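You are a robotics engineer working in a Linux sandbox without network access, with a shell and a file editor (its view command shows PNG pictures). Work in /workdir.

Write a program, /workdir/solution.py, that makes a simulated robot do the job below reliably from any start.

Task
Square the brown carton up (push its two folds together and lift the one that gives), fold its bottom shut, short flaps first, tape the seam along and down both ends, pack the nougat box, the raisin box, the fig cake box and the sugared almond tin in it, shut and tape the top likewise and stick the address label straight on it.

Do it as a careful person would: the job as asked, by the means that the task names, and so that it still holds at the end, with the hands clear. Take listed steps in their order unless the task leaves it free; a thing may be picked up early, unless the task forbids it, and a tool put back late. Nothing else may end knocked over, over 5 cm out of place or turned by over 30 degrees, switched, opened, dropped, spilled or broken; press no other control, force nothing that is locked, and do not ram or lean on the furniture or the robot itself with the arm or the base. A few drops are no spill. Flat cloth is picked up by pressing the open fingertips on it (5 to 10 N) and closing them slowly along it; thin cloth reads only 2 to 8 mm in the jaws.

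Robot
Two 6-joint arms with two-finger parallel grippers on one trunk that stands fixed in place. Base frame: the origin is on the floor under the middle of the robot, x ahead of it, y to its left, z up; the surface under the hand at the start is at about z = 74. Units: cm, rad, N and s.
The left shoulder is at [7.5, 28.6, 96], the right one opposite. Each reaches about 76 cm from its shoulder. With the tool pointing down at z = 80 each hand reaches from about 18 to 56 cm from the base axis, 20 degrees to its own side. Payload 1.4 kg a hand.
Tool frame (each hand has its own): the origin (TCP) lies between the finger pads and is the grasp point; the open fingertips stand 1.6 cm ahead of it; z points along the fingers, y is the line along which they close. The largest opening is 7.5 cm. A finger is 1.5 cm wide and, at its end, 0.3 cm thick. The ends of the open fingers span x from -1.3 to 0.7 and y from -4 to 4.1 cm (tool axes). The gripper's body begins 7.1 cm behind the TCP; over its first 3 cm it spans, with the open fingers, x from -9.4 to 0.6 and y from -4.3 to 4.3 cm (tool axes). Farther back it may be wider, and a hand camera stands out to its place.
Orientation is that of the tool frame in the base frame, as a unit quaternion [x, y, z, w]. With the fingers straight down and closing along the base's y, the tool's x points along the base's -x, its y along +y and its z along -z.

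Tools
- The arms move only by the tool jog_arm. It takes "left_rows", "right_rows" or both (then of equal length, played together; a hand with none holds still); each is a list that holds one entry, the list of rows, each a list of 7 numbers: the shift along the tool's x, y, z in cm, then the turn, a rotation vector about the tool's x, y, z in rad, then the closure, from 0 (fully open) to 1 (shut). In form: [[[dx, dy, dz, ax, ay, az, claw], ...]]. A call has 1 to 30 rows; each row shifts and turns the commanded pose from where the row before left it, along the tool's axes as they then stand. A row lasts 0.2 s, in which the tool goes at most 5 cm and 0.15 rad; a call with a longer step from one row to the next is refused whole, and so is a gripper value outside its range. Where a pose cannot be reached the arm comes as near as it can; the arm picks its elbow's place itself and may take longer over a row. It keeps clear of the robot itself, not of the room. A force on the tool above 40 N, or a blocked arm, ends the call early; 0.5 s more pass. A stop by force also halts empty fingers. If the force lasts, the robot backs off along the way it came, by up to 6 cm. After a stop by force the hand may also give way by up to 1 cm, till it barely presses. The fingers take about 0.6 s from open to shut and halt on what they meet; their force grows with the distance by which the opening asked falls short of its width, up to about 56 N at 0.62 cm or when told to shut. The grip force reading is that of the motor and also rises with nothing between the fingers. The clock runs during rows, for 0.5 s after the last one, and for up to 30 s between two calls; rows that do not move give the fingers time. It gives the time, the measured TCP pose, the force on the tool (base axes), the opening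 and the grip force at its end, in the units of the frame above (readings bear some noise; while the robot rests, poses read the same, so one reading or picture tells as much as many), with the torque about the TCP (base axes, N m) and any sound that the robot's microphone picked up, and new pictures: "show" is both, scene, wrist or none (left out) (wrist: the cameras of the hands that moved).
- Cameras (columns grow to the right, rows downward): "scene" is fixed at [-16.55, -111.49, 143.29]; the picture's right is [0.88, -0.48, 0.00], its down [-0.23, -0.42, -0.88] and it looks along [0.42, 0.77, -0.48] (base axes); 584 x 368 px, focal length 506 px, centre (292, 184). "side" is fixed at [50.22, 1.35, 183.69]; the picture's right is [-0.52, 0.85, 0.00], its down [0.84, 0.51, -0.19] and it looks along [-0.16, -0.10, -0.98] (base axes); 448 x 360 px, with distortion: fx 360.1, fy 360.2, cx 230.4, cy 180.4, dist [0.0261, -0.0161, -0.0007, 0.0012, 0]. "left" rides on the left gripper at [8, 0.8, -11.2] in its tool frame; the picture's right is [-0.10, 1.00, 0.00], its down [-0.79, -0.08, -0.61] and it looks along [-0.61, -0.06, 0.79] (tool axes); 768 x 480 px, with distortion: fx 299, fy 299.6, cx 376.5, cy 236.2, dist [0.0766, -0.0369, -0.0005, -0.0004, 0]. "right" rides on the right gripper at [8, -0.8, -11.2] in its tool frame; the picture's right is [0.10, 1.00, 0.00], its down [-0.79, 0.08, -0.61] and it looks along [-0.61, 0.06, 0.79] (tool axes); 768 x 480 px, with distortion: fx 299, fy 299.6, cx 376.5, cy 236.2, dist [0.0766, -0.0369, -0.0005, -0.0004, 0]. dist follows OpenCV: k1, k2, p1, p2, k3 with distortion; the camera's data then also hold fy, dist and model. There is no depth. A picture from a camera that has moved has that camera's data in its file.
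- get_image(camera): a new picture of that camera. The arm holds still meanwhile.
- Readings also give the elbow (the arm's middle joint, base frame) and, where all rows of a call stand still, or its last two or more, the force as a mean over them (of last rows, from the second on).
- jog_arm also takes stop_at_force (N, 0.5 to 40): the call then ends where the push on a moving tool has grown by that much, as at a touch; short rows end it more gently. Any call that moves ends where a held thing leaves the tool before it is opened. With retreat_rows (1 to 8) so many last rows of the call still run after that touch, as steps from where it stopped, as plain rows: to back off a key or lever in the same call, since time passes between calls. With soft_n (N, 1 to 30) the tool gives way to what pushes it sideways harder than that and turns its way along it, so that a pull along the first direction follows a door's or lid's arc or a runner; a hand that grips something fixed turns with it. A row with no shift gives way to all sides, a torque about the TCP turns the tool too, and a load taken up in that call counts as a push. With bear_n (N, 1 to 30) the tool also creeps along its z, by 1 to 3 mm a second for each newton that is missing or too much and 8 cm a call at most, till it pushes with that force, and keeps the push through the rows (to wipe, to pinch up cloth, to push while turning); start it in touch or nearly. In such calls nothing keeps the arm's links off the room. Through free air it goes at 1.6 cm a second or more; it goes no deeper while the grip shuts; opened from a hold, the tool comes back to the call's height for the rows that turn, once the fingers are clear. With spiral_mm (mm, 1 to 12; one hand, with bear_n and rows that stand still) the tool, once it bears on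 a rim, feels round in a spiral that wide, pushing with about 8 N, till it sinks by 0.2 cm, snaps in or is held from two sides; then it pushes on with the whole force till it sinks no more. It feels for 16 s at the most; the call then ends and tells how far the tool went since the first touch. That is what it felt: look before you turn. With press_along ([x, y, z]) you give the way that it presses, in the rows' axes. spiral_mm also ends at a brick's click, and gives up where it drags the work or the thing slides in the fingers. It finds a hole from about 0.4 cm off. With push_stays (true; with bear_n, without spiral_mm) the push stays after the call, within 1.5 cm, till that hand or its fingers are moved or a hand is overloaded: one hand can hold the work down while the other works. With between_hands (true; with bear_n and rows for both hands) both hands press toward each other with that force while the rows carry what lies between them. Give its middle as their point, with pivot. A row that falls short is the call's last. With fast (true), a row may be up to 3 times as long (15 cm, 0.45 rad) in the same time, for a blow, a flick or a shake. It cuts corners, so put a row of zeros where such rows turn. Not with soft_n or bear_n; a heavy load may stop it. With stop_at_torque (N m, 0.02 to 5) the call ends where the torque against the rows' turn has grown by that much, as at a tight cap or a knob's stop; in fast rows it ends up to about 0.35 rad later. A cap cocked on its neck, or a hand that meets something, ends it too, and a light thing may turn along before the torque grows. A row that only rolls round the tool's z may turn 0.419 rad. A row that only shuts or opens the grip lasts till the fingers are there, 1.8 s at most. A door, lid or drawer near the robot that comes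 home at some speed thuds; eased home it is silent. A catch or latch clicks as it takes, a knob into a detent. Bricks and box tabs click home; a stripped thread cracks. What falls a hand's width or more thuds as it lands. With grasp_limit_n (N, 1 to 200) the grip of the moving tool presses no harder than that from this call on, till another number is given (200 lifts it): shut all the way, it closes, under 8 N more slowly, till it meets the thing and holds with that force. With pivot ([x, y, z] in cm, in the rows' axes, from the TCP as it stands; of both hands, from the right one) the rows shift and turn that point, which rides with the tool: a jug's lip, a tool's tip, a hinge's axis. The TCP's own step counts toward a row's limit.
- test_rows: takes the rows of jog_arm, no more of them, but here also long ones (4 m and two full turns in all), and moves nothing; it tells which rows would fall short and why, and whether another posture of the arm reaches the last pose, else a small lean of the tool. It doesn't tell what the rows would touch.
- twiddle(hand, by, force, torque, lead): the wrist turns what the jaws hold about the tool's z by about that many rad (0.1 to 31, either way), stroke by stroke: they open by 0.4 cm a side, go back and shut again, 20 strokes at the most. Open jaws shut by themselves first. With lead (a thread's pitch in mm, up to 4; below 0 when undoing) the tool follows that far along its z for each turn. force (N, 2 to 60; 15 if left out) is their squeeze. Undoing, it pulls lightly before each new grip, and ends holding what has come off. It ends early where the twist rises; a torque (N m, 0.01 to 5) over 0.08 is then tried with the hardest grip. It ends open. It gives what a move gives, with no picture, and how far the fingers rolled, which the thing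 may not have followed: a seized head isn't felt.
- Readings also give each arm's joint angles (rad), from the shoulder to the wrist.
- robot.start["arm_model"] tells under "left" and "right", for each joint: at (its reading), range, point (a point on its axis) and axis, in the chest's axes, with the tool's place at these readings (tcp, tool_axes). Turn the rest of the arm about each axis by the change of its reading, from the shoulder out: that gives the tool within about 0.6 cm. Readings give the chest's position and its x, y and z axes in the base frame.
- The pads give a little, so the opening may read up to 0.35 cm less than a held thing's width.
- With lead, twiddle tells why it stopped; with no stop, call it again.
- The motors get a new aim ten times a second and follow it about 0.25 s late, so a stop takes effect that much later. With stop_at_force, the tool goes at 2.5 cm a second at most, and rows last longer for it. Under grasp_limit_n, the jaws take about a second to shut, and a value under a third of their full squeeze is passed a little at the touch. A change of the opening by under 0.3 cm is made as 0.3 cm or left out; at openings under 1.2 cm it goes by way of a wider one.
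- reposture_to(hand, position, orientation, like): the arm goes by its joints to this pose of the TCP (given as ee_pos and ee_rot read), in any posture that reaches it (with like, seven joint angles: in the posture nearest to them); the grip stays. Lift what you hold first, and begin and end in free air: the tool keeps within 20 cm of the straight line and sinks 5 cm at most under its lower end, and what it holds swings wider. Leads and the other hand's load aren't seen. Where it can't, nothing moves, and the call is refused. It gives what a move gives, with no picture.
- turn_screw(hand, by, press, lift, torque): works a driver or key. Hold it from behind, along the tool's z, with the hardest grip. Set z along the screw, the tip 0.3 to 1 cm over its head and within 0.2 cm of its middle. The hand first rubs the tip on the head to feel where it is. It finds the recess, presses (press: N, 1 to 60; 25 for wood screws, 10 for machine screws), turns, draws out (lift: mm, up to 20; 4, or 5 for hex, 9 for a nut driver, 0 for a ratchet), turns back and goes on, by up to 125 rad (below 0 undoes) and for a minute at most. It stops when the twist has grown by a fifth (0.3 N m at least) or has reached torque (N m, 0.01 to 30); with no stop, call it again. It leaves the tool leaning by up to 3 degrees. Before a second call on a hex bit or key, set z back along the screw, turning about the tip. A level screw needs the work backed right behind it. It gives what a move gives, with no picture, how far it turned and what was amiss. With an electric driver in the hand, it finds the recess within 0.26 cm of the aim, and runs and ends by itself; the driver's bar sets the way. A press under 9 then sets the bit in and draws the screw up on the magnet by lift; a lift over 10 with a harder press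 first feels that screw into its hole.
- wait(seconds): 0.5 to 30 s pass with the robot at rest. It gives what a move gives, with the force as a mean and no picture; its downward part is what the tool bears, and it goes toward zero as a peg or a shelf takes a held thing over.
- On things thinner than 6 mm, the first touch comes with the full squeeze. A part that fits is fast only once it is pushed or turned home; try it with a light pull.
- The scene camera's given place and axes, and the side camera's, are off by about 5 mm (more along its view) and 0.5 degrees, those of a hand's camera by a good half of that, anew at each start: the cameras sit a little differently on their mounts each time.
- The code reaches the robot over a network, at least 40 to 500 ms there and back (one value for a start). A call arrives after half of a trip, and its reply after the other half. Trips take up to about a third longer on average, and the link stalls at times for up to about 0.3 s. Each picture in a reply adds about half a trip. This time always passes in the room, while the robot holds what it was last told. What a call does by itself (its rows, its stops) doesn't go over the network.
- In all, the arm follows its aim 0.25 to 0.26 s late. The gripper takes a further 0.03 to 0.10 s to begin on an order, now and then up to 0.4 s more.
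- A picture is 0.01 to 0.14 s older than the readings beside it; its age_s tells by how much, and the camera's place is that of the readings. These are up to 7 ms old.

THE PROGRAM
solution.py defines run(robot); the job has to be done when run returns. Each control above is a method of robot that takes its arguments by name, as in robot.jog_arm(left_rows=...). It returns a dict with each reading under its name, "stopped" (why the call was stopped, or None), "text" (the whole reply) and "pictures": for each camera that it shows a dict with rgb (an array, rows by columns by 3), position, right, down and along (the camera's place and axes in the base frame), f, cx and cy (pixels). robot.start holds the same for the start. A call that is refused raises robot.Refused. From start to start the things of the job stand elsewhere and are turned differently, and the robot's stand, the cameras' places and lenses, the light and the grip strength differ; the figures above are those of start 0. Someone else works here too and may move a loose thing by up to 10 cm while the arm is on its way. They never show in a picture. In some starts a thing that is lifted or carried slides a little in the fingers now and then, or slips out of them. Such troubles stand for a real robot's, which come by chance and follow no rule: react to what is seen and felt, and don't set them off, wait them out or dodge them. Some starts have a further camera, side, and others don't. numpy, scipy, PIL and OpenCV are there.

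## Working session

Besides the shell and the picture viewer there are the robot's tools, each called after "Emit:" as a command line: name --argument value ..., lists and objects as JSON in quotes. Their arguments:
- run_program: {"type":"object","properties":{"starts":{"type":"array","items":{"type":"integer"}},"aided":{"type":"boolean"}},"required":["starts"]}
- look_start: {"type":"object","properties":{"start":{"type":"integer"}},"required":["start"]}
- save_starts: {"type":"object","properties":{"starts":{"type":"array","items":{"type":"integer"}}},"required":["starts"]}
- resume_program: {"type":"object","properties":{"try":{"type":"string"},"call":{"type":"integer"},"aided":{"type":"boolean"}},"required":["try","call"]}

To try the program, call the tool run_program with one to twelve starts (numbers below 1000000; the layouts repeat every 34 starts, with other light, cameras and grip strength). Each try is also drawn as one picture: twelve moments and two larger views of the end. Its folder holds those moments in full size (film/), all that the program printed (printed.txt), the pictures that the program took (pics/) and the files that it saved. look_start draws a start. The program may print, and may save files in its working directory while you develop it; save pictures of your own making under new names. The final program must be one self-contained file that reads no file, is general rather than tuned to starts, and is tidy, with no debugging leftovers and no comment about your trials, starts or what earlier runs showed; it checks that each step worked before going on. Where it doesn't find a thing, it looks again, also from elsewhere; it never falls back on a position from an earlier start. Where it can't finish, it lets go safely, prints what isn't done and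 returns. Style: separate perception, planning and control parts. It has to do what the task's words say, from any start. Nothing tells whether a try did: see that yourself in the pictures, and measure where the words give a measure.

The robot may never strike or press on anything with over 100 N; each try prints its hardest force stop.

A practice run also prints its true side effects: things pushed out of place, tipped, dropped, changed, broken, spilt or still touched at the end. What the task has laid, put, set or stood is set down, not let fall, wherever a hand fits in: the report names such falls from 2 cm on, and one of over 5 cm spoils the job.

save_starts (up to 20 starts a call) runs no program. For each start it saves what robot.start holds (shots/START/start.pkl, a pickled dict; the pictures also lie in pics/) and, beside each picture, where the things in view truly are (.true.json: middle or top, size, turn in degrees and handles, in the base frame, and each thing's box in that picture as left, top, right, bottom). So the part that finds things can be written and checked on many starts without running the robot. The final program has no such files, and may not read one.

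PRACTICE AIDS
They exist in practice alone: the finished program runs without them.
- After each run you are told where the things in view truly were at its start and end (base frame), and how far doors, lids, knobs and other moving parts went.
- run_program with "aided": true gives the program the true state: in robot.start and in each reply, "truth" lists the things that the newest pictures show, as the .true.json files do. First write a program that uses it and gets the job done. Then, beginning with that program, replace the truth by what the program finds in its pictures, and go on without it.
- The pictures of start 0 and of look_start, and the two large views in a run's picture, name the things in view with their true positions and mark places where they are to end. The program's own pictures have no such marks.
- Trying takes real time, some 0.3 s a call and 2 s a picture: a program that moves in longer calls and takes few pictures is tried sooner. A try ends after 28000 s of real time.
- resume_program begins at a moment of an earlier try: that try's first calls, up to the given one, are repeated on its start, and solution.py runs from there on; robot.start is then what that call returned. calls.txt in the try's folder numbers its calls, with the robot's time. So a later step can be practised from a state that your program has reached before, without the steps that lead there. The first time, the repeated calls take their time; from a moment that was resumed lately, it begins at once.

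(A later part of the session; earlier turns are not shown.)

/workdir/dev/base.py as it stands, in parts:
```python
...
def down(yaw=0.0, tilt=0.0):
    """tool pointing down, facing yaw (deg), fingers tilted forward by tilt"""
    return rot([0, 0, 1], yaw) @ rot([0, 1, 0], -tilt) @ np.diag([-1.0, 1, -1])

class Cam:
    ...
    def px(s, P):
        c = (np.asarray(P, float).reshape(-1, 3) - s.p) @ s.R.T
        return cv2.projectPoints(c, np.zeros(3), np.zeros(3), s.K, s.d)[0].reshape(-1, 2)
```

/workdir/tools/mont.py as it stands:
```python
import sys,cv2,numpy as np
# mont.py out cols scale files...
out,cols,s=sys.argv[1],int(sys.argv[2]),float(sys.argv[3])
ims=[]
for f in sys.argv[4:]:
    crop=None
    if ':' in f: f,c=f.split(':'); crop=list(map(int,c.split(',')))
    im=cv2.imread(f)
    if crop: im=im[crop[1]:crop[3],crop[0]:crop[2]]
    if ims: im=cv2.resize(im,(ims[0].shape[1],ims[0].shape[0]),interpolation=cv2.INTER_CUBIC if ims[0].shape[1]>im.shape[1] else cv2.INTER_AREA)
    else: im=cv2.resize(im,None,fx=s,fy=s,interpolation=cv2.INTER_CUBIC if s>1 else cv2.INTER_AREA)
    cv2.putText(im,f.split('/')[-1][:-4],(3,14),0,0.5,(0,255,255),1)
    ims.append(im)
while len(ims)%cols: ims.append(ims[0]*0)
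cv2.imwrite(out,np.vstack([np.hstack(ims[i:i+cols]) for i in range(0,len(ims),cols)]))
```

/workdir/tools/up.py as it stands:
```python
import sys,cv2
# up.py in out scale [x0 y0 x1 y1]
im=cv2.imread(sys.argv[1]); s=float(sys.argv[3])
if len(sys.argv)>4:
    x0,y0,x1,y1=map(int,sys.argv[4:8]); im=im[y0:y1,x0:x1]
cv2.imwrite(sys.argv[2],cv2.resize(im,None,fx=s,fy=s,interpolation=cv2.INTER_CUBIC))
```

```bash
cd /workdir; python3 - <<'E'
import json,pickle
for s in [0,34,68,1,35,100,32,1000,14]:
    st=pickle.load(open(f'shots/{s}/start.pkl','rb')); P=st['pictures']
    T={t['name']:t for c in P for t in json.load(open(f'shots/{s}/pics/000_{c}.true.json'))['things']}
    print(s,s%34,T['brown carton inside']['top'],T['nougat box']['centre'],st['left_ee_pos'],[(c,P[c]['position'].round(0).tolist(),P[c]['f'],P[c]['rgb'].shape[:2]) for c in P])
E
cat > dev/exp.py <<'E'
def pose(r, h):
    return np.array(r[h + '_ee_pos'], float), Rot.from_quat(r[h + '_ee_rot']).as_matrix()

def rows_to(p, R, q, Q, claw, step=3.0, turn=0.12):
    rv = Rot.from_matrix(R.T @ Q).as_rotvec()
    n = max(1, math.ceil(np.linalg.norm(q - p) / step), math.ceil(np.linalg.norm(rv) / turn))
    rows = []
    for i in range(n):
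        d = R.T @ (q - p) / n
        rows.append([*d, *(rv / n), claw])
        R = R @ Rot.from_rotvec(rv / n).as_matrix()
    return [[float(x) for x in r] for r in rows]

def run(robot):
    r = robot.start
    cmd = {h: pose(r, h) for h in ('left', 'right')}
    log = []
    def go(h, q, Q, show='none', claw=0, **kw):
        nonlocal r
        p, R = cmd[h]
        rows = rows_to(p, R, np.array(q, float), Q, claw)
        r = robot.jog_arm(**{h + '_rows': [rows]}, show=show, **kw)
        cmd[h] = (np.array(q, float), Q)
        p, R = pose(r, h)
        print(h, np.round(q, 2), 'err', (p - q).round(2), np.degrees(Rot.from_matrix(R @ Q.T).as_rotvec()).round(1), r[h + '_contact_force'], r['stopped'] or '', r['time'])
        log.append(r)
    go('right', [35, -40, 90], down(0, 0), claw=1)
    for i in range(8):
        go('right', [35 + 0.15 * (i + 1), -40, 90], down(0, 0), claw=1)
    go('right', [26, -45, 78], down(0, 0), claw=1)
    for z in [76.5, 76, 75.5, 75, 74.5, 74, 73.5, 73, 72]:
        go('right', [26, -45, z], down(0, 0), claw=1)
    go('right', [26, -45, 80], down(0, 0), claw=1)
    go('right', [26, -45, 73], down(0, 0), claw=1, stop_at_force=4)
    print(r['text'])
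    r = robot.jog_arm(right_rows=[[[0, 0, -3, 0, 0, 0, 0]]*2])
    print(pose(r, 'right'))
    cmd['right'] = pose(r, 'right')
    for q, Q in [([38, -22, 96], down(0, -5)), ([42, -22, 92], down(30, 0)), ([42, -22, 92], down(-30, 0)), ([42, -22, 92], down(60, 0)), ([42, -22, 92], down(90, 0)),([40, -12, 88], down(40, -10)), ([35, -25, 100], down(0, 10)), ([45, -25, 94], down(0, 0)), ([35, -25, 100], down(0, 10))]:
        go('right', q, Q, 'wrist')
    pickle.dump(log, open('log.pkl', 'wb'))
E
cat dev/base.py dev/exp.py > solution.py
```

```text
0 0 [35.5, -14.5, 81.8] [41.9, 23.6, 75.2] [26.65, 7.36, 98.44] [('scene', [-17.0, -111.0, 143.0], 505.5, (368, 584)), ('right', [21.0, -18.0, 113.0], 299.0, (480, 768)), ('left', [19.0, 8.0, 110.0], 299.0, (480, 768)), ('side', [50.0, 1.0, 184.0], 360.1, (360, 448))]
34 0 [35.5, -14.5, 81.8] [41.9, 23.6, 75.2] [27.2, 44.94, 102.11] [('scene', [-10.0, -80.0, 125.0], 459.9, (368, 584)), ('right', [26.0, -21.0, 107.0], 299.0, (480, 768)), ('left', [19.0, 46.0, 113.0], 299.0, (480, 768)), ('side', [17.0, 11.0, 189.0], 362.0, (360, 448))]
68 0 [35.5, -14.5, 81.8] [41.9, 23.6, 75.2] [27.37, 45.22, 95.94] [('scene', [1.0, -84.0, 127.0], 464.4, (368, 584)), ('right', [22.0, -14.0, 111.0], 299.0, (480, 768)), ('left', [19.0, 46.0, 107.0], 299.0, (480, 768)), ('side', [13.0, 29.0, 185.0], 361.0, (360, 448))]
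1 1 [42.5, -16.7, 81.8] [44.6, 18.9, 75.2] [26.09, 46.48, 96.1] [('scene', [17.0, -88.0, 115.0], 505.5, (368, 584)), ('right', [22.0, -14.0, 107.0], 299.0, (480, 768)), ('left', [18.0, 47.0, 107.0], 299.0, (480, 768)), ('side', [26.0, 36.0, 184.0], 360.0, (360, 448))]
35 1 [42.5, -16.7, 81.8] [44.6, 18.9, 75.2] [30.49, 13.29, 96.34] [('scene', [4.0, -85.0, 116.0], 478.9, (368, 584)), ('right', [22.0, -15.0, 107.0], 299.0, (480, 768)), ('left', [23.0, 14.0, 108.0], 299.0, (480, 768)), ('side', [72.0, -9.0, 181.0], 353.9, (360, 448))]
100 32 [44.6, -9.7, 81.8] [54.7, 22.4, 75.2] [24.61, 47.38, 100.44] [('scene', [6.0, -77.0, 116.0], 505.5, (368, 584)), ('right', [23.0, -13.0, 107.0], 299.0, (480, 768)), ('left', [17.0, 48.0, 112.0], 299.0, (480, 768)), ('side', [16.0, 47.0, 212.0], 465.0, (360, 448))]
32 32 [44.6, -9.7, 81.8] [54.7, 22.4, 75.2] [24.75, 47.5, 102.13] [('scene', [20.0, -84.0, 111.0], 488.4, (368, 584)), ('right', [23.0, -14.0, 107.0], 299.0, (480, 768)), ('left', [17.0, 48.0, 113.0], 299.0, (480, 768)), ('side', [39.0, 31.0, 185.0], 347.0, (360, 448))]
1000 14 [50.5, -19.5, 81.8] [53.2, 11.5, 75.2] [28.03, 43.87, 96.03] [('scene', [-10.0, -76.0, 115.0], 466.9, (368, 584)), ('right', [26.0, -21.0, 107.0], 299.0, (480, 768)), ('left', [20.0, 44.0, 107.0], 299.0, (480, 768)), ('side', [30.0, 31.0, 183.0], 369.9, (360, 448))]
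14 14 [50.5, -19.5, 81.8] [53.2, 11.5, 75.2] [27.86, 43.59, 95.95] [('scene', [-47.0, -132.0, 151.0], 505.5, (368, 584)), ('right', [22.0, -15.0, 107.0], 299.0, (480, 768)), ('left', [20.0, 44.0, 107.0], 299.0, (480, 768)), ('side', [36.0, -14.0, 189.0], 314.2, (360, 448))]
```

Emit:
run_program --starts '[0]' --aided true

```text
start 0: the program ran to its end; ended at 51 s after 31 calls; force stops 0; side effects: none; picture: runs/005_start0/film.png
truly, at the start (base frame, cm): brown carton middle [39.7, -14.5, 74.2], turned -90.0 degrees; nougat box middle [41.9, 23.6, 75.2], turned 100.0 degrees; brown carton inside top [35.5, -14.5, 81.8], turned -90.0 degrees; raisin box middle [25.4, 20.5, 75.8], turned 149.0 degrees; fig cake box middle [28.2, 6.5, 75.5], turned -4.0 degrees; sugared almond tin middle [41.0, 0.7, 76.9], turned 12.0 degrees; address label middle [50.2, 13.0, 81.5], turned -90.0 degrees; brown carton left bottom flap middle [31.5, -11.0, 74.8], turned to 0.0 degrees (shut 90.0, open 0.0); brown carton front bottom flap middle [31.1, -14.5, 74.2], turned to 0.0 degrees (shut 90.0, open 0.0); brown carton left wall middle [39.7, -11.0, 74.8], turned to 2.0 degrees (shut 90.0, open 0.0); brown carton back bottom flap middle [31.1, -29.5, 75.1], turned to 0.0 degrees (shut 90.0, open 0.0); brown carton back wall middle [39.7, -29.5, 75.1], turned to 178.0 degrees (shut 90.0, open 0.0); brown carton right bottom flap middle [31.4, -33.0, 74.4], turned to -0.0 degrees (shut 90.0, open 0.0); brown carton left top flap middle [47.9, -11.0, 74.8], turned to 0.0 degrees (shut 90.0, open 0.0); brown carton right wall middle [39.7, -33.0, 74.4], turned to 2.0 degrees (shut 90.0, open 0.0); brown carton front top flap middle [48.3, -14.5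, 74.2], turned to 0.0 degrees (shut 90.0, open 0.0)
truly, at the end (base frame, cm): brown carton middle [39.7, -14.5, 74.2], turned -90.0 degrees; nougat box middle [41.9, 23.6, 75.2], turned 100.0 degrees; brown carton inside top [35.5, -14.5, 81.8], turned -90.0 degrees; raisin box middle [25.4, 20.5, 75.8], turned 149.0 degrees; fig cake box middle [28.2, 6.5, 75.5], turned -4.0 degrees; sugared almond tin middle [41.0, 0.7, 76.9], turned 12.0 degrees; address label middle [50.2, 13.0, 81.5], turned -90.0 degrees; brown carton back bottom flap middle [31.1, -29.5, 75.1], turned to 0.0 degrees (shut 90.0, open 0.0); brown carton back wall middle [39.7, -29.5, 75.1], turned to 178.0 degrees (shut 90.0, open 0.0); brown carton right bottom flap middle [31.4, -33.0, 74.4], turned to -0.0 degrees (shut 90.0, open 0.0); brown carton right wall middle [39.7, -33.0, 74.4], turned to 2.0 degrees (shut 90.0, open 0.0); brown carton front bottom flap middle [31.1, -14.5, 74.2], turned to 0.0 degrees (shut 90.0, open 0.0); brown carton back top flap middle [48.3, -29.5, 75.1], turned to 0.0 degrees (shut 90.0, open 0.0); brown carton left bottom flap middle [31.5, -11.0, 74.8], turned to 0.0 degrees (shut 90.0, open 0.0); brown carton left wall middle [39.7, -11.0, 74.8], turned to 2.0 degrees (shut 90.0, open 0.0); brown carton right top flap middle [47.9, -33.0, 74.4], turned to -0.0 degrees (shut 90.0, open 0.0)
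truly, parts that move: brown carton left bottom flap turns from 90 (shut) to 0 (open) degrees: 0 at the start, 0 to 0 on the way, 0 at the end; brown carton front bottom flap turns from 90 (shut) to 0 (open) degrees: 0 at the start, 0 to 0 on the way, 0 at the end; brown carton left wall turns from 90 (shut) to 0 (open) degrees: 2 at the start, 2 to 2 on the way, 2 at the end; brown carton back bottom flap turns from 90 (shut) to 0 (open) degrees: 0 at the start, 0 to 0 on the way, 0 at the end; brown carton back wall turns from 90 (shut) to 0 (open) degrees: 178 at the start, 178 to 178 on the way, 178 at the end; brown carton right bottom flap turns from 90 (shut) to 0 (open) degrees: -0 at the start, -0 to -0 on the way, -0 at the end; brown carton left top flap turns from 90 (shut) to 0 (open) degrees: 0 at the start, 0 to 0 on the way, 0 at the end; brown carton right wall turns from 90 (shut) to 0 (open) degrees: 2 at the start, 2 to 2 on the way, 2 at the end
 1.55] [-0.8  0.  -0.2] [0.1, 1.8, 14.7]  19.4
right [ 26.  -45.   73.5] err [ 0.12 -0.18  2.05] [-0.8  0.1 -0.3] [-0.8, 2.0, 18.7]  20.4
right [ 26 -45  73] err [ 0.13 -0.17  2.52] [-0.8  0.1 -0.2] [0.0, 3.4, 25.6]  21.4
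right [ 26 -45  72] err [-0.03 -0.07  3.24] [-0.6  1.1 -0.2] [-0.1, 4.5, 34.2]  22.5
right [ 26 -45  80] err [-0.47  0.19 -0.32] [-0.3  1.  -0.2] [-0.3, -0.2, -1.7]  23.9
right [ 26 -45  73] err [ 0.05 -0.21  2.62] [-0.9  0.1 -0.2] [1.4, -1.2, 1.0] stopped in row 3 (right hand): the force on the tool changed by as much as was asked; the commanded pose now lies on the row's line, as far along as the tool got 27.2
time: 27.2
left_ee_pos: [26.66, 7.37, 98.44]
left_ee_rot: [0.0, 1.0, 0.002, 0.008]
left_contact_force: [-0.2, -0.8, -0.4]
left_torque: [-0.04, -0.01, 0.0]
left_finger_gap: 7.49
left_gripper_force: 0.0
left_joint angles: [0.742, 0.244, 0.0, 1.531, 1.36, 1.585, 0.742]
left_elbow: [12.2, 24.39, 121.6]
right_ee_pos: [26.05, -45.21, 75.62]
right_ee_rot: [0.002, 1.0, -0.008, -0.001]
right_contact_force: [1.4, -1.2, 1.0]
right_torque: [0.0, 0.04, 0.03]
right_finger_gap: 0.0
right_gripper_force: 42.6
right_joint angles: [-0.548, 0.449, 0.0, 2.286, 0.4, 1.585, -0.545]
right_elbow: [17.5, -36.99, 119.79]
right joints allow a turn about the tool's z of: [2.793, -1.571]
chest position: [-0.02, -0.01, 96.0]
chest axes: [[1.0, 0.0, 0.0], [0.0, 1.0, 0.0], [0.0, 0.0, 1.0]]
stopped in row 3 (right hand): the force on the tool changed by as much as was asked; the commanded pose now lies on the row's line, as far along as the tool got
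(array([ 25.72, -44.88,  81.04]), array([[-0.999926  ,  0.00198792, -0.01200154],
       [ 0.00201192,  0.999996  , -0.00198792],
       [ 0.01199754, -0.00201192, -0.999926  ]]))
right [ 38 -22  96] err [-0.02 -0.41  0.42] [-0.2 -1.3  0.2] [-3.3, -1.3, -0.5]  31.3
right [ 42 -22  92] err [ 0.14 -0.1   1.12] [ 0.5 -1.  -0.6] [1.8, 0.7, 0.8]  33.3
right [ 42 -22  92] err [-0.04  0.06  0.14] [0.  0.6 0.6] [-0.9, 0.3, -0.2]  36.1
right [ 42 -22  92] err [-0.01 -0.11  0.21] [-0.1  0.5 -0.5] [0.4, -0.9, 0.0]  39.9
right [ 42 -22  92] err [ 0.03 -0.14  0.2 ] [-0.1  0.2 -0.5] [0.2, -0.3, 0.4]  41.9
right [ 40 -12  88] err [ 0.23 -0.15  0.68] [ 0.3 -1.2  0.4] [-3.3, -2.5, -0.1]  44.5
right [ 35 -25 100] err [0.54 0.01 0.29] [-0.2 -0.8  0.7] [0.9, 0.0, -0.3]  46.9
right [ 45 -25  94] err [0.03 0.14 0.8 ] [-0.5 -1.3 -0.2] [-3.6, -1.3, -1.0]  48.9
right [ 35 -25 100] err [ 0.24 -0.23  0.28] [ 0.4 -0.1  0.5] [2.5, 0.5, 0.3]  50.8
```

```bash
cd /workdir; head -17 runs/005_start0/printed.txt; ls runs/005_start0; python3 - <<'E'
import pickle
L=pickle.load(open('runs/005_start0/log.pkl','rb'))
for r in L[-9:]:
    print([ (t) for t in r['truth'] if 'gun' in t['name']], len(r['truth']))
print([len(r['truth']) for r in L])
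E
```

```text
right [ 35 -40  90] err [-0.77  0.12  0.05] [-0.1  1.  -0.3] [-1.2, 0.8, -0.6]  2.5
right [ 35.15 -40.    90.  ] err [-0.66  0.06  0.07] [-0.2  0.8 -0.3] [-1.7, -0.4, -0.5]  3.5
right [ 35.3 -40.   90. ] err [-0.66  0.05  0.1 ] [-0.2  0.7 -0.3] [-2.0, 0.5, 0.0]  4.6
right [ 35.45 -40.    90.  ] err [-0.49 -0.03  0.15] [-0.3  0.5 -0.3] [-2.0, -0.7, 0.0]  5.7
right [ 35.6 -40.   90. ] err [-0.42 -0.05  0.13] [-0.3  0.3 -0.2] [-0.8, 0.2, 0.2]  6.7
right [ 35.75 -40.    90.  ] err [-0.37 -0.06  0.1 ] [-0.3  0.3 -0.2] [-2.7, 0.4, -1.0]  7.8
right [ 35.9 -40.   90. ] err [-0.34 -0.11  0.09] [-0.3  0.2 -0.2] [-1.4, 0.1, -0.3]  9.0
right [ 36.05 -40.    90.  ] err [-0.33 -0.16  0.05] [-0.3  0.1 -0.1] [-2.2, 0.1, -1.3]  10.0
right [ 36.2 -40.   90. ] err [-0.29 -0.18  0.07] [-0.3  0.  -0.1] [-1.6, 0.3, 0.1]  11.1
right [ 26 -45  78] err [ 0.25 -0.06  0.33] [-0.8 -0.1 -0.2] [0.4, 0.3, 1.4]  13.1
right [ 26.  -45.   76.5] err [ 0.14 -0.14  0.37] [-0.8  0.  -0.2] [-0.7, 0.6, 0.1]  14.2
right [ 26 -45  76] err [ 0.04 -0.08  0.37] [-0.7  0.1 -0.3] [-0.5, -0.2, 0.5]  15.2
right [ 26.  -45.   75.5] err [ 0.1  -0.13  0.34] [-0.7  0.  -0.2] [-0.4, 0.2, 1.3]  16.3
right [ 26 -45  75] err [ 0.15 -0.14  0.6 ] [-0.8  0.  -0.2] [-0.2, -0.7, 4.8]  17.3
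right [ 26.  -45.   74.5] err [ 0.13 -0.16  1.08] [-0.8  0.  -0.3] [-0.9, 0.5, 8.6]  18.3
right [ 26 -45  74] err [ 0.14 -0.14  1.55] [-0.8  0.  -0.2] [0.1, 1.8, 14.7]  19.4
right [ 26.  -45.   73.5] err [ 0.12 -0.18  2.05] [-0.8  0.1 -0.3] [-0.8, 2.0, 18.7]  20.4
calls.txt
film
film.png
log.pkl
pics
printed.txt
solution.py
[] 16
[] 16
[] 16
[] 16
[] 16
[] 16
[] 16
[] 16
[] 16
[16, 16, 16, 16, 16, 16, 16, 16, 16, 16, 16, 16, 16, 16, 16, 16, 16, 16, 16, 16, 16, 16, 16, 16, 16, 16, 16, 16, 16, 16]
```

```bash
cd /workdir; cat > tools/ov0.py <<'E'
import sys; sys.path.insert(0,'dev')
from base import *
L=pickle.load(open('runs/005_start0/log.pkl','rb'))
ims=[]
for r in L[-9:]:
    p=r['pictures']['right']; c=Cam(p); im=p['rgb'][:,:,::-1].copy()
    def line(a,b,col=(0,255,0)):
        P=c.px(np.linspace(a,b,30)); 
        cv2.polylines(im,[np.round(P*16).astype(np.int32)],False,col,1,cv2.LINE_AA,4)
    z=75.2
    q=[(27.4,-18.5,z),(52,-18.5,z),(52,-40.5,z),(27.4,-40.5,z)]
    for i in range(4): line(q[i],q[(i+1)%4])
    q=[(27.8,-18.5,z),(51.6,-18.5,z),(51.6,-3.5,74.7),(27.8,-3.5,74.7)]
    for i in range(4): line(q[i],q[(i+1)%4])
    ims.append(cv2.resize(im,None,fx=0.66,fy=0.66,interpolation=cv2.INTER_AREA))
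cv2.imwrite('view/a.png',np.vstack([np.hstack(ims[i:i+3]) for i in range(0,9,3)]))
E
python3 tools/ov0.py
```

```text
(no output)
```

View /workdir/view/a.png

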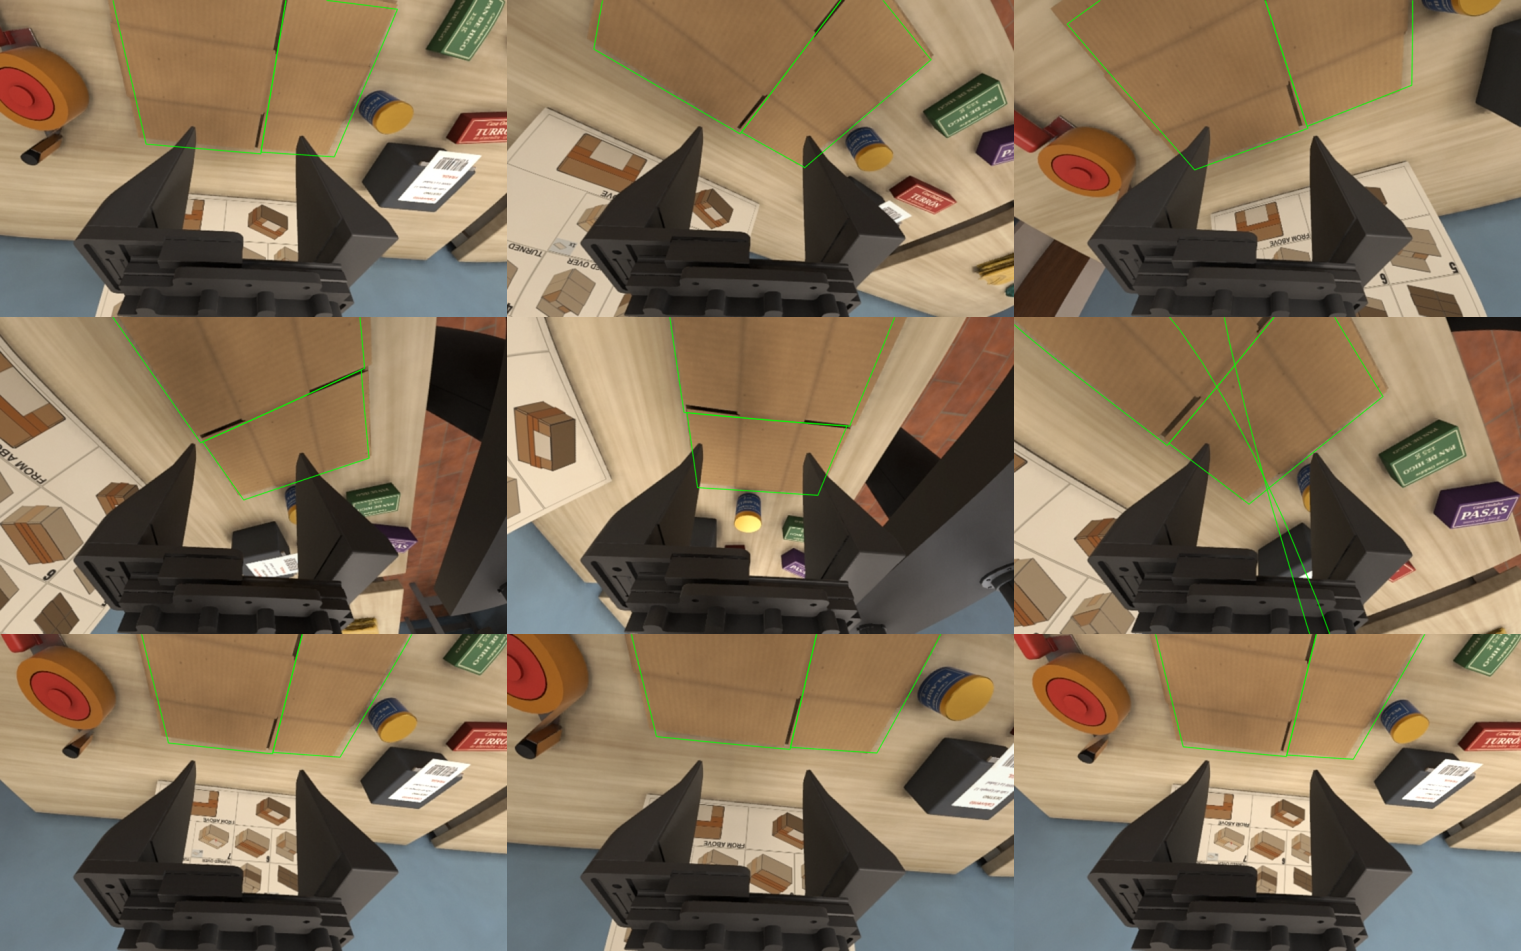

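```bash
cd /workdir
python3 - <<'E'
import sys; sys.path.insert(0,'dev')
from base import *
np.set_printoptions(precision=3,suppress=True)
for s in [0,1,5]:
  st=pickle.load(open(f'shots/{s}/start.pkl','rb'))
  for h in ['left','right']:
    m=st['arm_model'][h]; P=np.array(m['point']); A=np.array(m['axis']); at=np.array(m['at']); T=np.array(m['tcp']); TA=np.array(m['tool_axes'])
    # go to zero-ish config
    def fk(q):
        R=np.eye(3); t=np.zeros(3); pts=[];ax=[]
        for i in range(7):
            if i==2: continue
            pts.append(R@P[i]+t); ax.append(R@A[i])
            r=Rot.from_rotvec(A[i]*(q[i]-at[i])).as_matrix()
            t=R@(P[i]-r@P[i])+t; R=R@r
        return np.array(pts),np.array(ax),R@T+t,R@TA.T
    pts,ax,t,R=fk([0,0,0,np.pi/2,np.pi/2,np.pi/2,0])
    print(s,h,pts.round(2).tolist(),ax.round(2).tolist(),t,R.round(3).tolist())
E
```

```text
0 left [[6.0, 30.0, -4.09], [8.0, 30.0, -0.0], [8.0, 30.0, 26.4], [32.5, 30.0, 32.39], [36.45, 30.0, 24.99], [32.51, 30.0, 21.46]] [[0.0, 0.0, -1.0], [-0.0, 1.0, 0.0], [-0.0, 1.0, 0.0], [-0.0, 1.0, 0.0], [1.0, 0.0, -0.0], [0.0, 0.0, 1.0]] [28.101 29.999  8.368] [[-1.0, -0.0, -0.0], [-0.0, 1.0, -0.0], [0.0, -0.0, -1.0]]
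0 right [[6.0, -30.0, -4.09], [8.0, -29.99, -0.0], [8.0, -29.99, 26.4], [32.5, -30.0, 32.4], [36.45, -30.0, 24.99], [32.5, -30.01, 21.47]] [[0.0, 0.0, 1.0], [0.0, 1.0, 0.0], [0.0, 1.0, 0.0], [0.0, 1.0, 0.0], [-1.0, 0.0, -0.0], [0.0, -0.0, -1.0]] [ 28.1  -30.     8.37] [[-1.0, 0.0, 0.0], [0.0, 1.0, -0.0], [0.0, -0.0, -1.0]]
1 left [[6.0, 30.0, -4.09], [8.0, 30.0, 0.0], [8.0, 29.99, 26.4], [32.5, 29.99, 32.4], [36.45, 30.0, 25.0], [32.5, 30.0, 21.47]] [[0.0, 0.0, -1.0], [0.0, 1.0, 0.0], [0.0, 1.0, 0.0], [0.0, 1.0, 0.0], [1.0, -0.0, 0.0], [-0.0, -0.0, 1.0]] [28.102 29.995  8.373] [[-1.0, 0.0, 0.0], [0.0, 1.0, 0.0], [-0.0, 0.0, -1.0]]
1 right [[6.0, -30.0, -4.09], [8.0, -30.0, 0.0], [8.0, -30.0, 26.4], [32.5, -30.0, 32.4], [36.45, -30.0, 24.99], [32.5, -30.0, 21.47]] [[0.0, 0.0, 1.0], [0.0, 1.0, 0.0], [0.0, 1.0, 0.0], [0.0, 1.0, -0.0], [-1.0, 0.0, 0.0], [-0.0, -0.0, -1.0]] [ 28.098 -30.006   8.37 ] [[-1.0, 0.0, -0.0], [0.0, 1.0, -0.0], [0.0, -0.0, -1.0]]
5 left [[6.0, 30.0, -4.09], [8.0, 30.0, -0.0], [8.0, 30.0, 26.4], [32.5, 30.0, 32.4], [36.45, 30.0, 25.0], [32.5, 30.0, 21.47]] [[0.0, 0.0, -1.0], [-0.0, 1.0, 0.0], [-0.0, 1.0, 0.0], [-0.0, 1.0, 0.0], [1.0, 0.0, -0.0], [-0.0, -0.0, 1.0]] [28.097 30.003  8.366] [[-1.0, -0.0, 0.0], [0.0, 1.0, 0.0], [-0.0, 0.0, -1.0]]
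5 right [[6.0, -30.0, -4.09], [8.0, -30.0, 0.0], [8.0, -30.0, 26.4], [32.5, -30.0, 32.4], [36.45, -30.01, 25.0], [32.5, -30.0, 21.47]] [[0.0, 0.0, 1.0], [0.0, 1.0, 0.0], [0.0, 1.0, 0.0], [0.0, 1.0, 0.0], [-1.0, 0.0, -0.0], [-0.0, 0.0, -1.0]] [ 28.101 -29.998   8.367] [[-1.0, 0.0, -0.0], [0.0, 1.0, 0.0], [-0.0, 0.0, -1.0]]
```

```bash
cd /workdir; cat > dev/base.py <<'E'
import math
import re

import cv2
import numpy as np
from scipy import ndimage, optimize
from scipy.spatial.transform import Rotation

X, Y, Z = np.eye(3)
TABLE = 74.0
HANDS = ('left', 'right')


def vec(*a):
    return np.array(a, float)


def unit(v):
    v = np.asarray(v, float)
    return v / np.linalg.norm(v)


def rot(axis, degrees):
    return Rotation.from_rotvec(unit(axis) * math.radians(degrees)).as_matrix()


def rotvec(R):
    return Rotation.from_matrix(R).as_rotvec()


def from_rotvec(v):
    return Rotation.from_rotvec(v).as_matrix()


def wrap(degrees, period=360.0):
    return (degrees + period / 2) % period - period / 2


def heading(v):
    return math.degrees(math.atan2(v[1], v[0]))


def aim(z, x_hint):
    """Orientation with the given z axis and its x axis as near to the hint as can be."""
    z = unit(z)
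    x = unit(np.asarray(x_hint, float) - z * (np.asarray(x_hint, float) @ z))
    return np.column_stack([x, np.cross(z, x), z])


def down(yaw=0.0, tilt=0.0, lean=0.0):
    """Tool facing yaw with the fingers down, then swung forward by tilt and to its left by lean."""
    return rot(Z, yaw) @ rot(Y, -tilt) @ rot(X, lean) @ np.diag([-1.0, 1.0, -1.0])


class Pose:
    """A rigid transform."""

    def __init__(self, p=(0, 0, 0), R=None):
        self.p = np.array(p, float)
        self.R = np.eye(3) if R is None else np.array(R, float)

    def __matmul__(self, other):
        if isinstance(other, Pose):
            return Pose(self.R @ other.p + self.p, self.R @ other.R)
        return np.asarray(other, float) @ self.R.T + self.p

    def inv(self):
        return Pose(-self.R.T @ self.p, self.R.T)

    def shifted(self, d):
        return Pose(self.p + d, self.R)

    def ahead(self, distance):
        return self.shifted(self.R[:, 2] * distance)

    def turned(self, axis, degrees, about=None):
        about = self.p if about is None else np.asarray(about, float)
        R = rot(axis, degrees)
        return Pose(R @ (self.p - about) + about, R @ self.R)

    def toward(self, other, t):
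        return Pose(self.p + (other.p - self.p) * t, self.R @ from_rotvec(rotvec(self.R.T @ other.R) * t))

    def gap(self, other):
        """Distance (cm) and angle (rad) to another pose."""
        return np.linalg.norm(other.p - self.p), np.linalg.norm(rotvec(self.R.T @ other.R))


class Camera:
    """A picture with the pinhole model and pose of the camera that took it."""

    def __init__(self, picture):
        self.rgb = picture.get('rgb')
        u, _, vt = np.linalg.svd(np.column_stack([picture['right'], picture['down'], picture['along']]))
        self.pose = Pose(picture['position'], u @ vt)
        self.f = vec(picture['f'], picture.get('fy', picture['f']))
        self.c = vec(picture['cx'], picture['cy'])
        self.dist = np.array(picture.get('dist', np.zeros(5)), float)

    def rays(self, uv):
        K = np.array([[self.f[0], 0, self.c[0]], [0, self.f[1], self.c[1]], [0, 0, 1]])
        n = cv2.undistortPoints(np.array(uv, float).reshape(-1, 1, 2), K, self.dist).reshape(-1, 2)
        return np.c_[n, np.ones(len(n))] @ self.pose.R.T

    def on_level(self, uv, z):
        r = self.rays(uv)
        return self.pose.p + r * ((z - self.pose.p[2]) / r[:, 2])[:, None]

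    def project(self, points, pose=None):
        """Pixels of the points; those behind the camera or far off its axis get -1000."""
        pose = pose or self.pose
        c = (np.asarray(points, float).reshape(-1, 3) - pose.p) @ pose.R
        n = c[:, :2] / np.maximum(c[:, 2:], 1e-6)
        r2 = (n ** 2).sum(1)
        bad = (c[:, 2] < 1.0) | (r2 > 2.4)
        r2[bad], n[bad] = 0, 0
        k1, k2, p1, p2, k3 = self.dist
        x, y = n.T
        gain = 1 + r2 * (k1 + r2 * (k2 + r2 * k3))
        uv = np.c_[x * gain + 2 * p1 * x * y + p2 * (r2 + 2 * x * x),
                   y * gain + p1 * (r2 + 2 * y * y) + 2 * p2 * x * y] * self.f + self.c
        uv[bad] = -1000
        return uv


# ---- arm kinematics
ARM_BASE = {'left': vec(6, 30, 96), 'right': vec(6, -30, 96)}
UPPER_ARM, FOREARM, FOREARM_BEND = 26.4, math.hypot(24.5, 6.0), math.atan2(6.0, 24.5)
JOINT_LOW = vec(-2.58, -1.53, 0.04, -1.53, -1.53, -2.05)
JOINT_HIGH = vec(2.58, 2.05, 3.05, 1.53, 1.53, 2.05)
TOOL_DOWN = np.diag([-1.0, 1.0, -1.0])


def solve_arm(hand, pose):
    """Joint angles (yaw, three pitches, side swing, roll), their least margin to a limit, and the joints' places."""
    base = ARM_BASE[hand]
    wrist = pose @ vec(-4.4, 0, -16.63)
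    yaw = math.atan2(wrist[1] - base[1], wrist[0] - base[0])
    c, s = math.cos(yaw), math.sin(yaw)
    M = np.array([[c, s, 0], [-s, c, 0], [0, 0, 1]]) @ pose.R @ TOOL_DOWN
    pitch, swing, roll = math.atan2(M[0, 2], M[2, 2]), -math.asin(np.clip(M[1, 2], -1, 1)), math.atan2(M[1, 0], M[1, 1])
    out = vec(c, s, 0)
    shoulder = base + 2 * out
    joint4 = wrist + 7.4 * (out * math.sin(pitch) + Z * math.cos(pitch))
    r, h = (joint4 - shoulder) @ out, joint4[2] - shoulder[2]
    span = math.hypot(r, h)
    cos_bend = (span ** 2 - UPPER_ARM ** 2 - FOREARM ** 2) / (2 * UPPER_ARM * FOREARM)
    bend = math.acos(np.clip(cos_bend, -1, 1))
    lean = math.atan2(r, h) - math.atan2(FOREARM * math.sin(bend), UPPER_ARM + FOREARM * math.cos(bend))
    elbow_angle = bend + FOREARM_BEND
    q = vec(yaw, lean, elbow_angle, (pitch - lean - elbow_angle + 2 * math.pi) % (2 * math.pi) - math.pi, swing, roll)
    margin = min((q - JOINT_LOW).min(), (JOINT_HIGH - q).min(), (UPPER_ARM + FOREARM - 0.3 - span) / 10)
    elbow = shoulder + UPPER_ARM * (out * math.sin(lean) + Z * math.cos(lean))
    return q, margin, np.array([shoulder, elbow, joint4, wrist])
E
cat > dev/rig.py <<'E'


class Rig:
    """Keeps the commanded pose of both hands and turns waypoints into rows."""

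    def __init__(self, robot):
        self.robot = robot
        self.cameras = {}
        self.take(robot.start)
        self.cmd = dict(self.at)
        self.claw = {h: float(np.clip(1 - self.gap[h] / 7.5, 0, 1)) for h in HANDS}

    def take(self, reply):
        self.reply = reply
        if 'left_ee_pos' in reply:
            self.at = {h: Pose(reply[h + '_ee_pos'], Rotation.from_quat(reply[h + '_ee_rot']).as_matrix()) for h in HANDS}
            self.force = {h: np.array(reply[h + '_contact_force'], float) for h in HANDS}
            self.gap = {h: reply[h + '_finger_gap'] for h in HANDS}
        for name, picture in (reply.get('pictures') or {}).items():
            self.cameras[name] = Camera(picture)
        return reply

    def call(self, name, **args):
        return self.take(getattr(self.robot, name)(**args))

    def look(self, name):
        self.call('get_image', camera=name)
        return self.cameras[name]

    def move(self, left=None, right=None, step=2.5, turn=0.1, show='none', rest=0, **options):
        """Follow waypoints (a Pose, a claw value, or both as a pair); True if no stop cut the way short."""
        ways = {h: w if isinstance(w, list) else [w] for h, w in zip(HANDS, (left, right)) if w is not None}
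        track = {h: [(self.cmd[h], self.claw[h])] for h in ways}
        for i in range(max(len(w) for w in ways.values())):
            goals, n = {}, 1
            for h, way in ways.items():
                pose, claw = track[h][-1]
                for part in (way[i] if isinstance(way[i], tuple) else (way[i],)) if i < len(way) else ():
                    pose, claw = (part, claw) if isinstance(part, Pose) else (pose, float(part))
                distance, angle = track[h][-1][0].gap(pose)
                n = max(n, math.ceil(distance / step - 1e-6), math.ceil(angle / turn - 1e-6))
                goals[h] = pose, claw
            for h, (pose, claw) in goals.items():
                first = track[h][-1][0]
                track[h] += [(first.toward(pose, k / n), claw) for k in range(1, n + 1)]
        for h in track:
            track[h] += [track[h][-1]] * rest
        count = len(next(iter(track.values()))) - 1
        size = math.ceil(count / math.ceil(count / 30))
        for begin in range(0, count, size):
            chunk = {h: t[begin:begin + size + 1] for h, t in track.items()}
            if not self.play(chunk, show if begin + size >= count else 'none', options):
                return False
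        return True

    def play(self, chunk, show, options):
        rows = {}
        for h, t in chunk.items():
            steps = [(a.inv() @ b, claw) for (a, _), (b, claw) in zip(t, t[1:])]
            rows[h + '_rows'] = [[[*map(float, d.p), *map(float, rotvec(d.R)), claw] for d, claw in steps]]
        stopped = self.call('jog_arm', show=show, **rows, **options)['stopped']
        for h, t in chunk.items():
            self.cmd[h], self.claw[h] = t[-1]
            if stopped:
                self.cmd[h] = self.nearest(t, self.at[h])
        return not stopped

    @staticmethod
    def nearest(track, pose):
        fine = [a.toward(b, t) for (a, _), (b, _) in zip(track, track[1:]) for t in np.linspace(0, 1, 21)]
        return min(fine, key=lambda f: np.linalg.norm(f.p - pose.p))

    def jump(self, hand, pose):
        """Go by the joints; this also sets the commanded pose anew."""
        quat = Rotation.from_matrix(pose.R).as_quat()
        self.call('reposture_to', hand=hand, position=pose.p.tolist(), orientation=quat.tolist())
        self.cmd[hand] = pose
E
cat > dev/debug.py <<'E'

import pickle, time, base64, zlib
np.set_printoptions(precision=2, suppress=True, linewidth=200)
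LOG = []
TRUTH = {}
_take = Rig.take
_call = Rig.call
CALLS = [0]
def _dtake(self, reply):
    for t in reply.get('truth') or []:
        TRUTH[t['name'].replace('brown carton ', '').replace('brown carton', 'front wall')] = dict(t, t=reply.get('time'), call=CALLS[0])
    return _take(self, reply)
def _dcall(self, name, **args):
    CALLS[0] += 1
    r = _call(self, name, **args)
    LOG.append(dict({k: v for k, v in r.items() if k != 'pictures'}, call=CALLS[0], name=name, args=args, cams={c: {k: v for k, v in p.items() if k != 'rgb'} for c, p in (r.get('pictures') or {}).items()}))
    return r
Rig.take = _dtake
Rig.call = _dcall
def ang(n):
    t = TRUTH.get(n)
    return '  ? ' if t is None else ('%4.0f' % t['now'] + ('' if t['call'] == CALLS[0] else '~'))
def note(rig, s='', hands=HANDS):
    f = TRUTH.get('front wall', {})
    hs = ' '.join('%s%s e%s F%s' % (h[0], rig.at[h].p.round(1), (rig.at[h].p - rig.cmd[h].p).round(1), rig.force[h].round(0)) for h in hands)
    print('#%d %s W%s B%s T%s C%s y%s t%s | %s %s' % (CALLS[0], s, ang('left wall'), ''.join(ang(a + ' bottom flap') for a in ('left', 'right', 'front', 'back')),
        ''.join(ang(a + ' top flap') for a in ('left', 'right', 'front', 'back')), f.get('centre'), f.get('yaw'), f.get('tilt'), hs, (rig.reply.get('stopped') or '')[:90]))
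def dump():
    pickle.dump(LOG, open('log.pkl', 'wb'))
STATES = {}
def mark(rig, name, **extra):
    STATES[name] = dict(call=CALLS[0], cmd={h: (rig.cmd[h].p, rig.cmd[h].R) for h in HANDS}, claw=dict(rig.claw), truth=dict(TRUTH), **extra)
    pickle.dump(STATES, open('states.pkl', 'wb'))
    print('== mark', name, 'call', CALLS[0])
def restore(rig):
    if not RESUME: return None
    s = pickle.loads(zlib.decompress(base64.b64decode(RESUME)))
    rig.cmd = {h: Pose(*s['cmd'][h]) for h in HANDS}; rig.claw = s['claw']; CALLS[0] = s['call']
    for k, v in s['truth'].items(): TRUTH.setdefault(k, v)
    return s
def run(robot):
    rig = Rig(robot)
    try:
        experiment(rig, restore(rig))
    except Exception:
        import traceback; traceback.print_exc()
    dump()
E
cat > tools/mk.py <<'E'
#!/usr/bin/env python3
# mk.py exp.py [run mark] -> solution.py
import sys,pickle,base64,zlib,glob
src=''.join(open(f).read() for f in ['dev/base.py','dev/rig.py','dev/debug.py'])
res=''
if len(sys.argv)>2:
    d=glob.glob('runs/%03d_*'%int(sys.argv[2]))[0]
    s=pickle.load(open(d+'/states.pkl','rb'))[sys.argv[3]]
    res=base64.b64encode(zlib.compress(pickle.dumps(s))).decode(); print('resume',d,s['call'])
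open('solution.py','w').write(src+'\nRESUME = %r\n'%res+open(sys.argv[1]).read())
E
python3 - <<'E'
import sys,pickle; sys.path.insert(0,'dev')
from base import *
np.set_printoptions(precision=3,suppress=True)
L=pickle.load(open('runs/005_start0/log.pkl','rb'))
for r in L[-9::2]:
  for h in HANDS:
    P=Pose(r[h+'_ee_pos'],Rotation.from_quat(r[h+'_ee_rot']).as_matrix())
    q,m,J=solve_arm(h,P); print(h,q,r[h+'_joint angles'],J[1],r[h+'_elbow'])
# reach map: max height for tool with tilt at radial distance
for tilt in [-20,0,20,40,60,90]:
    print('tilt',tilt)
    for z in [76,80,85,90,95,100,105,110]:
        ok=[r for r in range(0,80) if solve_arm('left',Pose((6+r,30,z),down(0,tilt)))[1]>0.03]
        print('  z',z,(ok[0],ok[-1]) if ok else None,end='')
    print()
E
```

```text
left [-0.74   0.243  1.532  1.358  0.014  0.742] [0.74, 0.244, 0.0, 1.531, 1.36, 1.585, 0.742] [ 12.157  24.373 121.627] [12.21, 24.39, 121.6]
right [ 0.202  0.449  1.348  1.408  0.009 -0.198] [0.202, 0.449, 0.0, 1.349, 1.407, 1.562, 0.197] [ 19.188 -27.296 119.782] [19.21, -27.27, 119.81]
left [-0.741  0.242  1.532  1.358  0.014  0.741] [0.742, 0.244, 0.0, 1.531, 1.36, 1.585, 0.742] [ 12.151  24.369 121.628] [12.18, 24.31, 121.58]
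right [ 0.146  0.531  1.384  1.236  0.002 -0.66 ] [0.147, 0.531, 0.0, 1.384, 1.236, 1.569, 0.66] [ 21.216 -27.758 118.758] [21.21, -27.81, 118.8]
left [-0.741  0.243  1.532  1.358  0.014  0.743] [0.742, 0.244, 0.0, 1.531, 1.36, 1.585, 0.742] [ 12.154  24.371 121.627] [12.18, 24.41, 121.61]
right [0.328 0.44  1.517 1.189 0.    1.235] [0.328, 0.44, 0.0, 1.517, 1.189, 1.571, -1.234] [ 18.54  -25.738 119.885] [18.5, -25.69, 119.91]
left [-0.741  0.242  1.532  1.358  0.014  0.741] [0.742, 0.244, 0.0, 1.531, 1.36, 1.585, 0.742] [ 12.151  24.369 121.628] [12.2, 24.31, 121.6]
right [ 0.164  0.102  1.611  1.243 -0.031 -0.149] [0.164, 0.103, 0.0, 1.609, 1.243, 1.602, 0.15] [ 10.635 -29.235 122.262] [10.69, -29.21, 122.3]
left [-0.741  0.243  1.532  1.358  0.014  0.741] [0.742, 0.244, 0.0, 1.531, 1.36, 1.585, 0.742] [ 12.154  24.364 121.626] [12.19, 24.29, 121.59]
right [ 0.151  0.099  1.615  1.252 -0.018 -0.141] [0.152, 0.099, 0.0, 1.614, 1.251, 1.59, 0.143] [ 10.558 -29.308 122.271] [10.6, -29.29, 122.29]
tilt -20
  z 76 (0, 40)  z 80 (0, 39)  z 85 (0, 36)  z 90 (0, 32)  z 95 (5, 24)  z 100 None  z 105 None  z 110 None
tilt 0
  z 76 (7, 48)  z 80 (3, 47)  z 85 (0, 46)  z 90 (0, 44)  z 95 (4, 41)  z 100 (11, 33)  z 105 None  z 110 None
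tilt 20
  z 76 (15, 56)  z 80 (11, 56)  z 85 (3, 55)  z 90 (3, 53)  z 95 (4, 51)  z 100 (7, 48)  z 105 (12, 44)  z 110 (22, 34)
tilt 40
  z 76 (24, 65)  z 80 (22, 64)  z 85 (12, 64)  z 90 (10, 62)  z 95 (8, 60)  z 100 (8, 58)  z 105 (8, 55)  z 110 (10, 50)
tilt 60
  z 76 (32, 71)  z 80 (30, 71)  z 85 (29, 71)  z 90 (19, 70)  z 95 (16, 69)  z 100 (13, 67)  z 105 (13, 65)  z 110 (13, 62)
tilt 90
  z 76 (59, 74)  z 80 (58, 75)  z 85 (54, 76)  z 90 (48, 77)  z 95 (35, 76)  z 100 (31, 76)  z 105 (23, 75)  z 110 (19, 73)
```

```bash
cd /workdir; cat > tools/common.py <<'E'
import sys,json,glob,pickle
sys.path.insert(0,'/workdir/dev')
from base import *
np.set_printoptions(precision=2,suppress=True,linewidth=200)
def rundir(n): return glob.glob('/workdir/runs/%03d_*'%int(n))[0]
def loadcam(path):
    p=json.load(open(path+'.json')); p['rgb']=cv2.imread(path+'.png')[:,:,::-1].copy(); return Camera(p)
def pic(run,n,cam): return loadcam('%s/pics/%03d_%s'%(rundir(run),n,cam))
def ortho(c,z,x0,x1,y0,y1,s=20,grid=True):
    xs=np.arange(x1,x0,-1/s); ys=np.arange(y1,y0,-1/s)
    G=np.stack([*np.meshgrid(xs,ys,indexing='ij'),np.full((len(xs),len(ys)),z)],-1)
    uv=c.project(G).reshape(len(xs),len(ys),2).astype(np.float32)
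    im=cv2.remap(c.rgb[:,:,::-1],uv[...,0],uv[...,1],cv2.INTER_CUBIC)
    if grid:
        for x in range(int(np.ceil(x0/5)*5),int(x1)+1,5):
            r=int((x1-x)*s); cv2.line(im,(0,r),(im.shape[1],r),(0,255,0),1); cv2.putText(im,str(x),(0,r-2),0,.4,(255,0,0))
        for y in range(int(np.ceil(y0/5)*5),int(y1)+1,5):
            r=int((y1-y)*s); cv2.line(im,(r,0),(r,im.shape[0]),(0,255,0),1); cv2.putText(im,str(y),(r+2,10),0,.4,(255,0,0))
    return im
E
python3 - <<'E'
import sys; sys.path.insert(0,'tools')
from common import *
ims=[ortho(pic(3,9,'right'),79.6,25,60,-62,-44,24),ortho(loadcam('shots/0/pics/000_side'),79.6,25,60,-62,-44,24),ortho(pic(3,10,'right'),79.6,25,60,-62,-44,24),ortho(pic(3,12,'right'),78.4,25,60,-62,-44,24)]
cv2.imwrite('view/a.png',np.hstack(ims))
E
```

```text
(no output)
```

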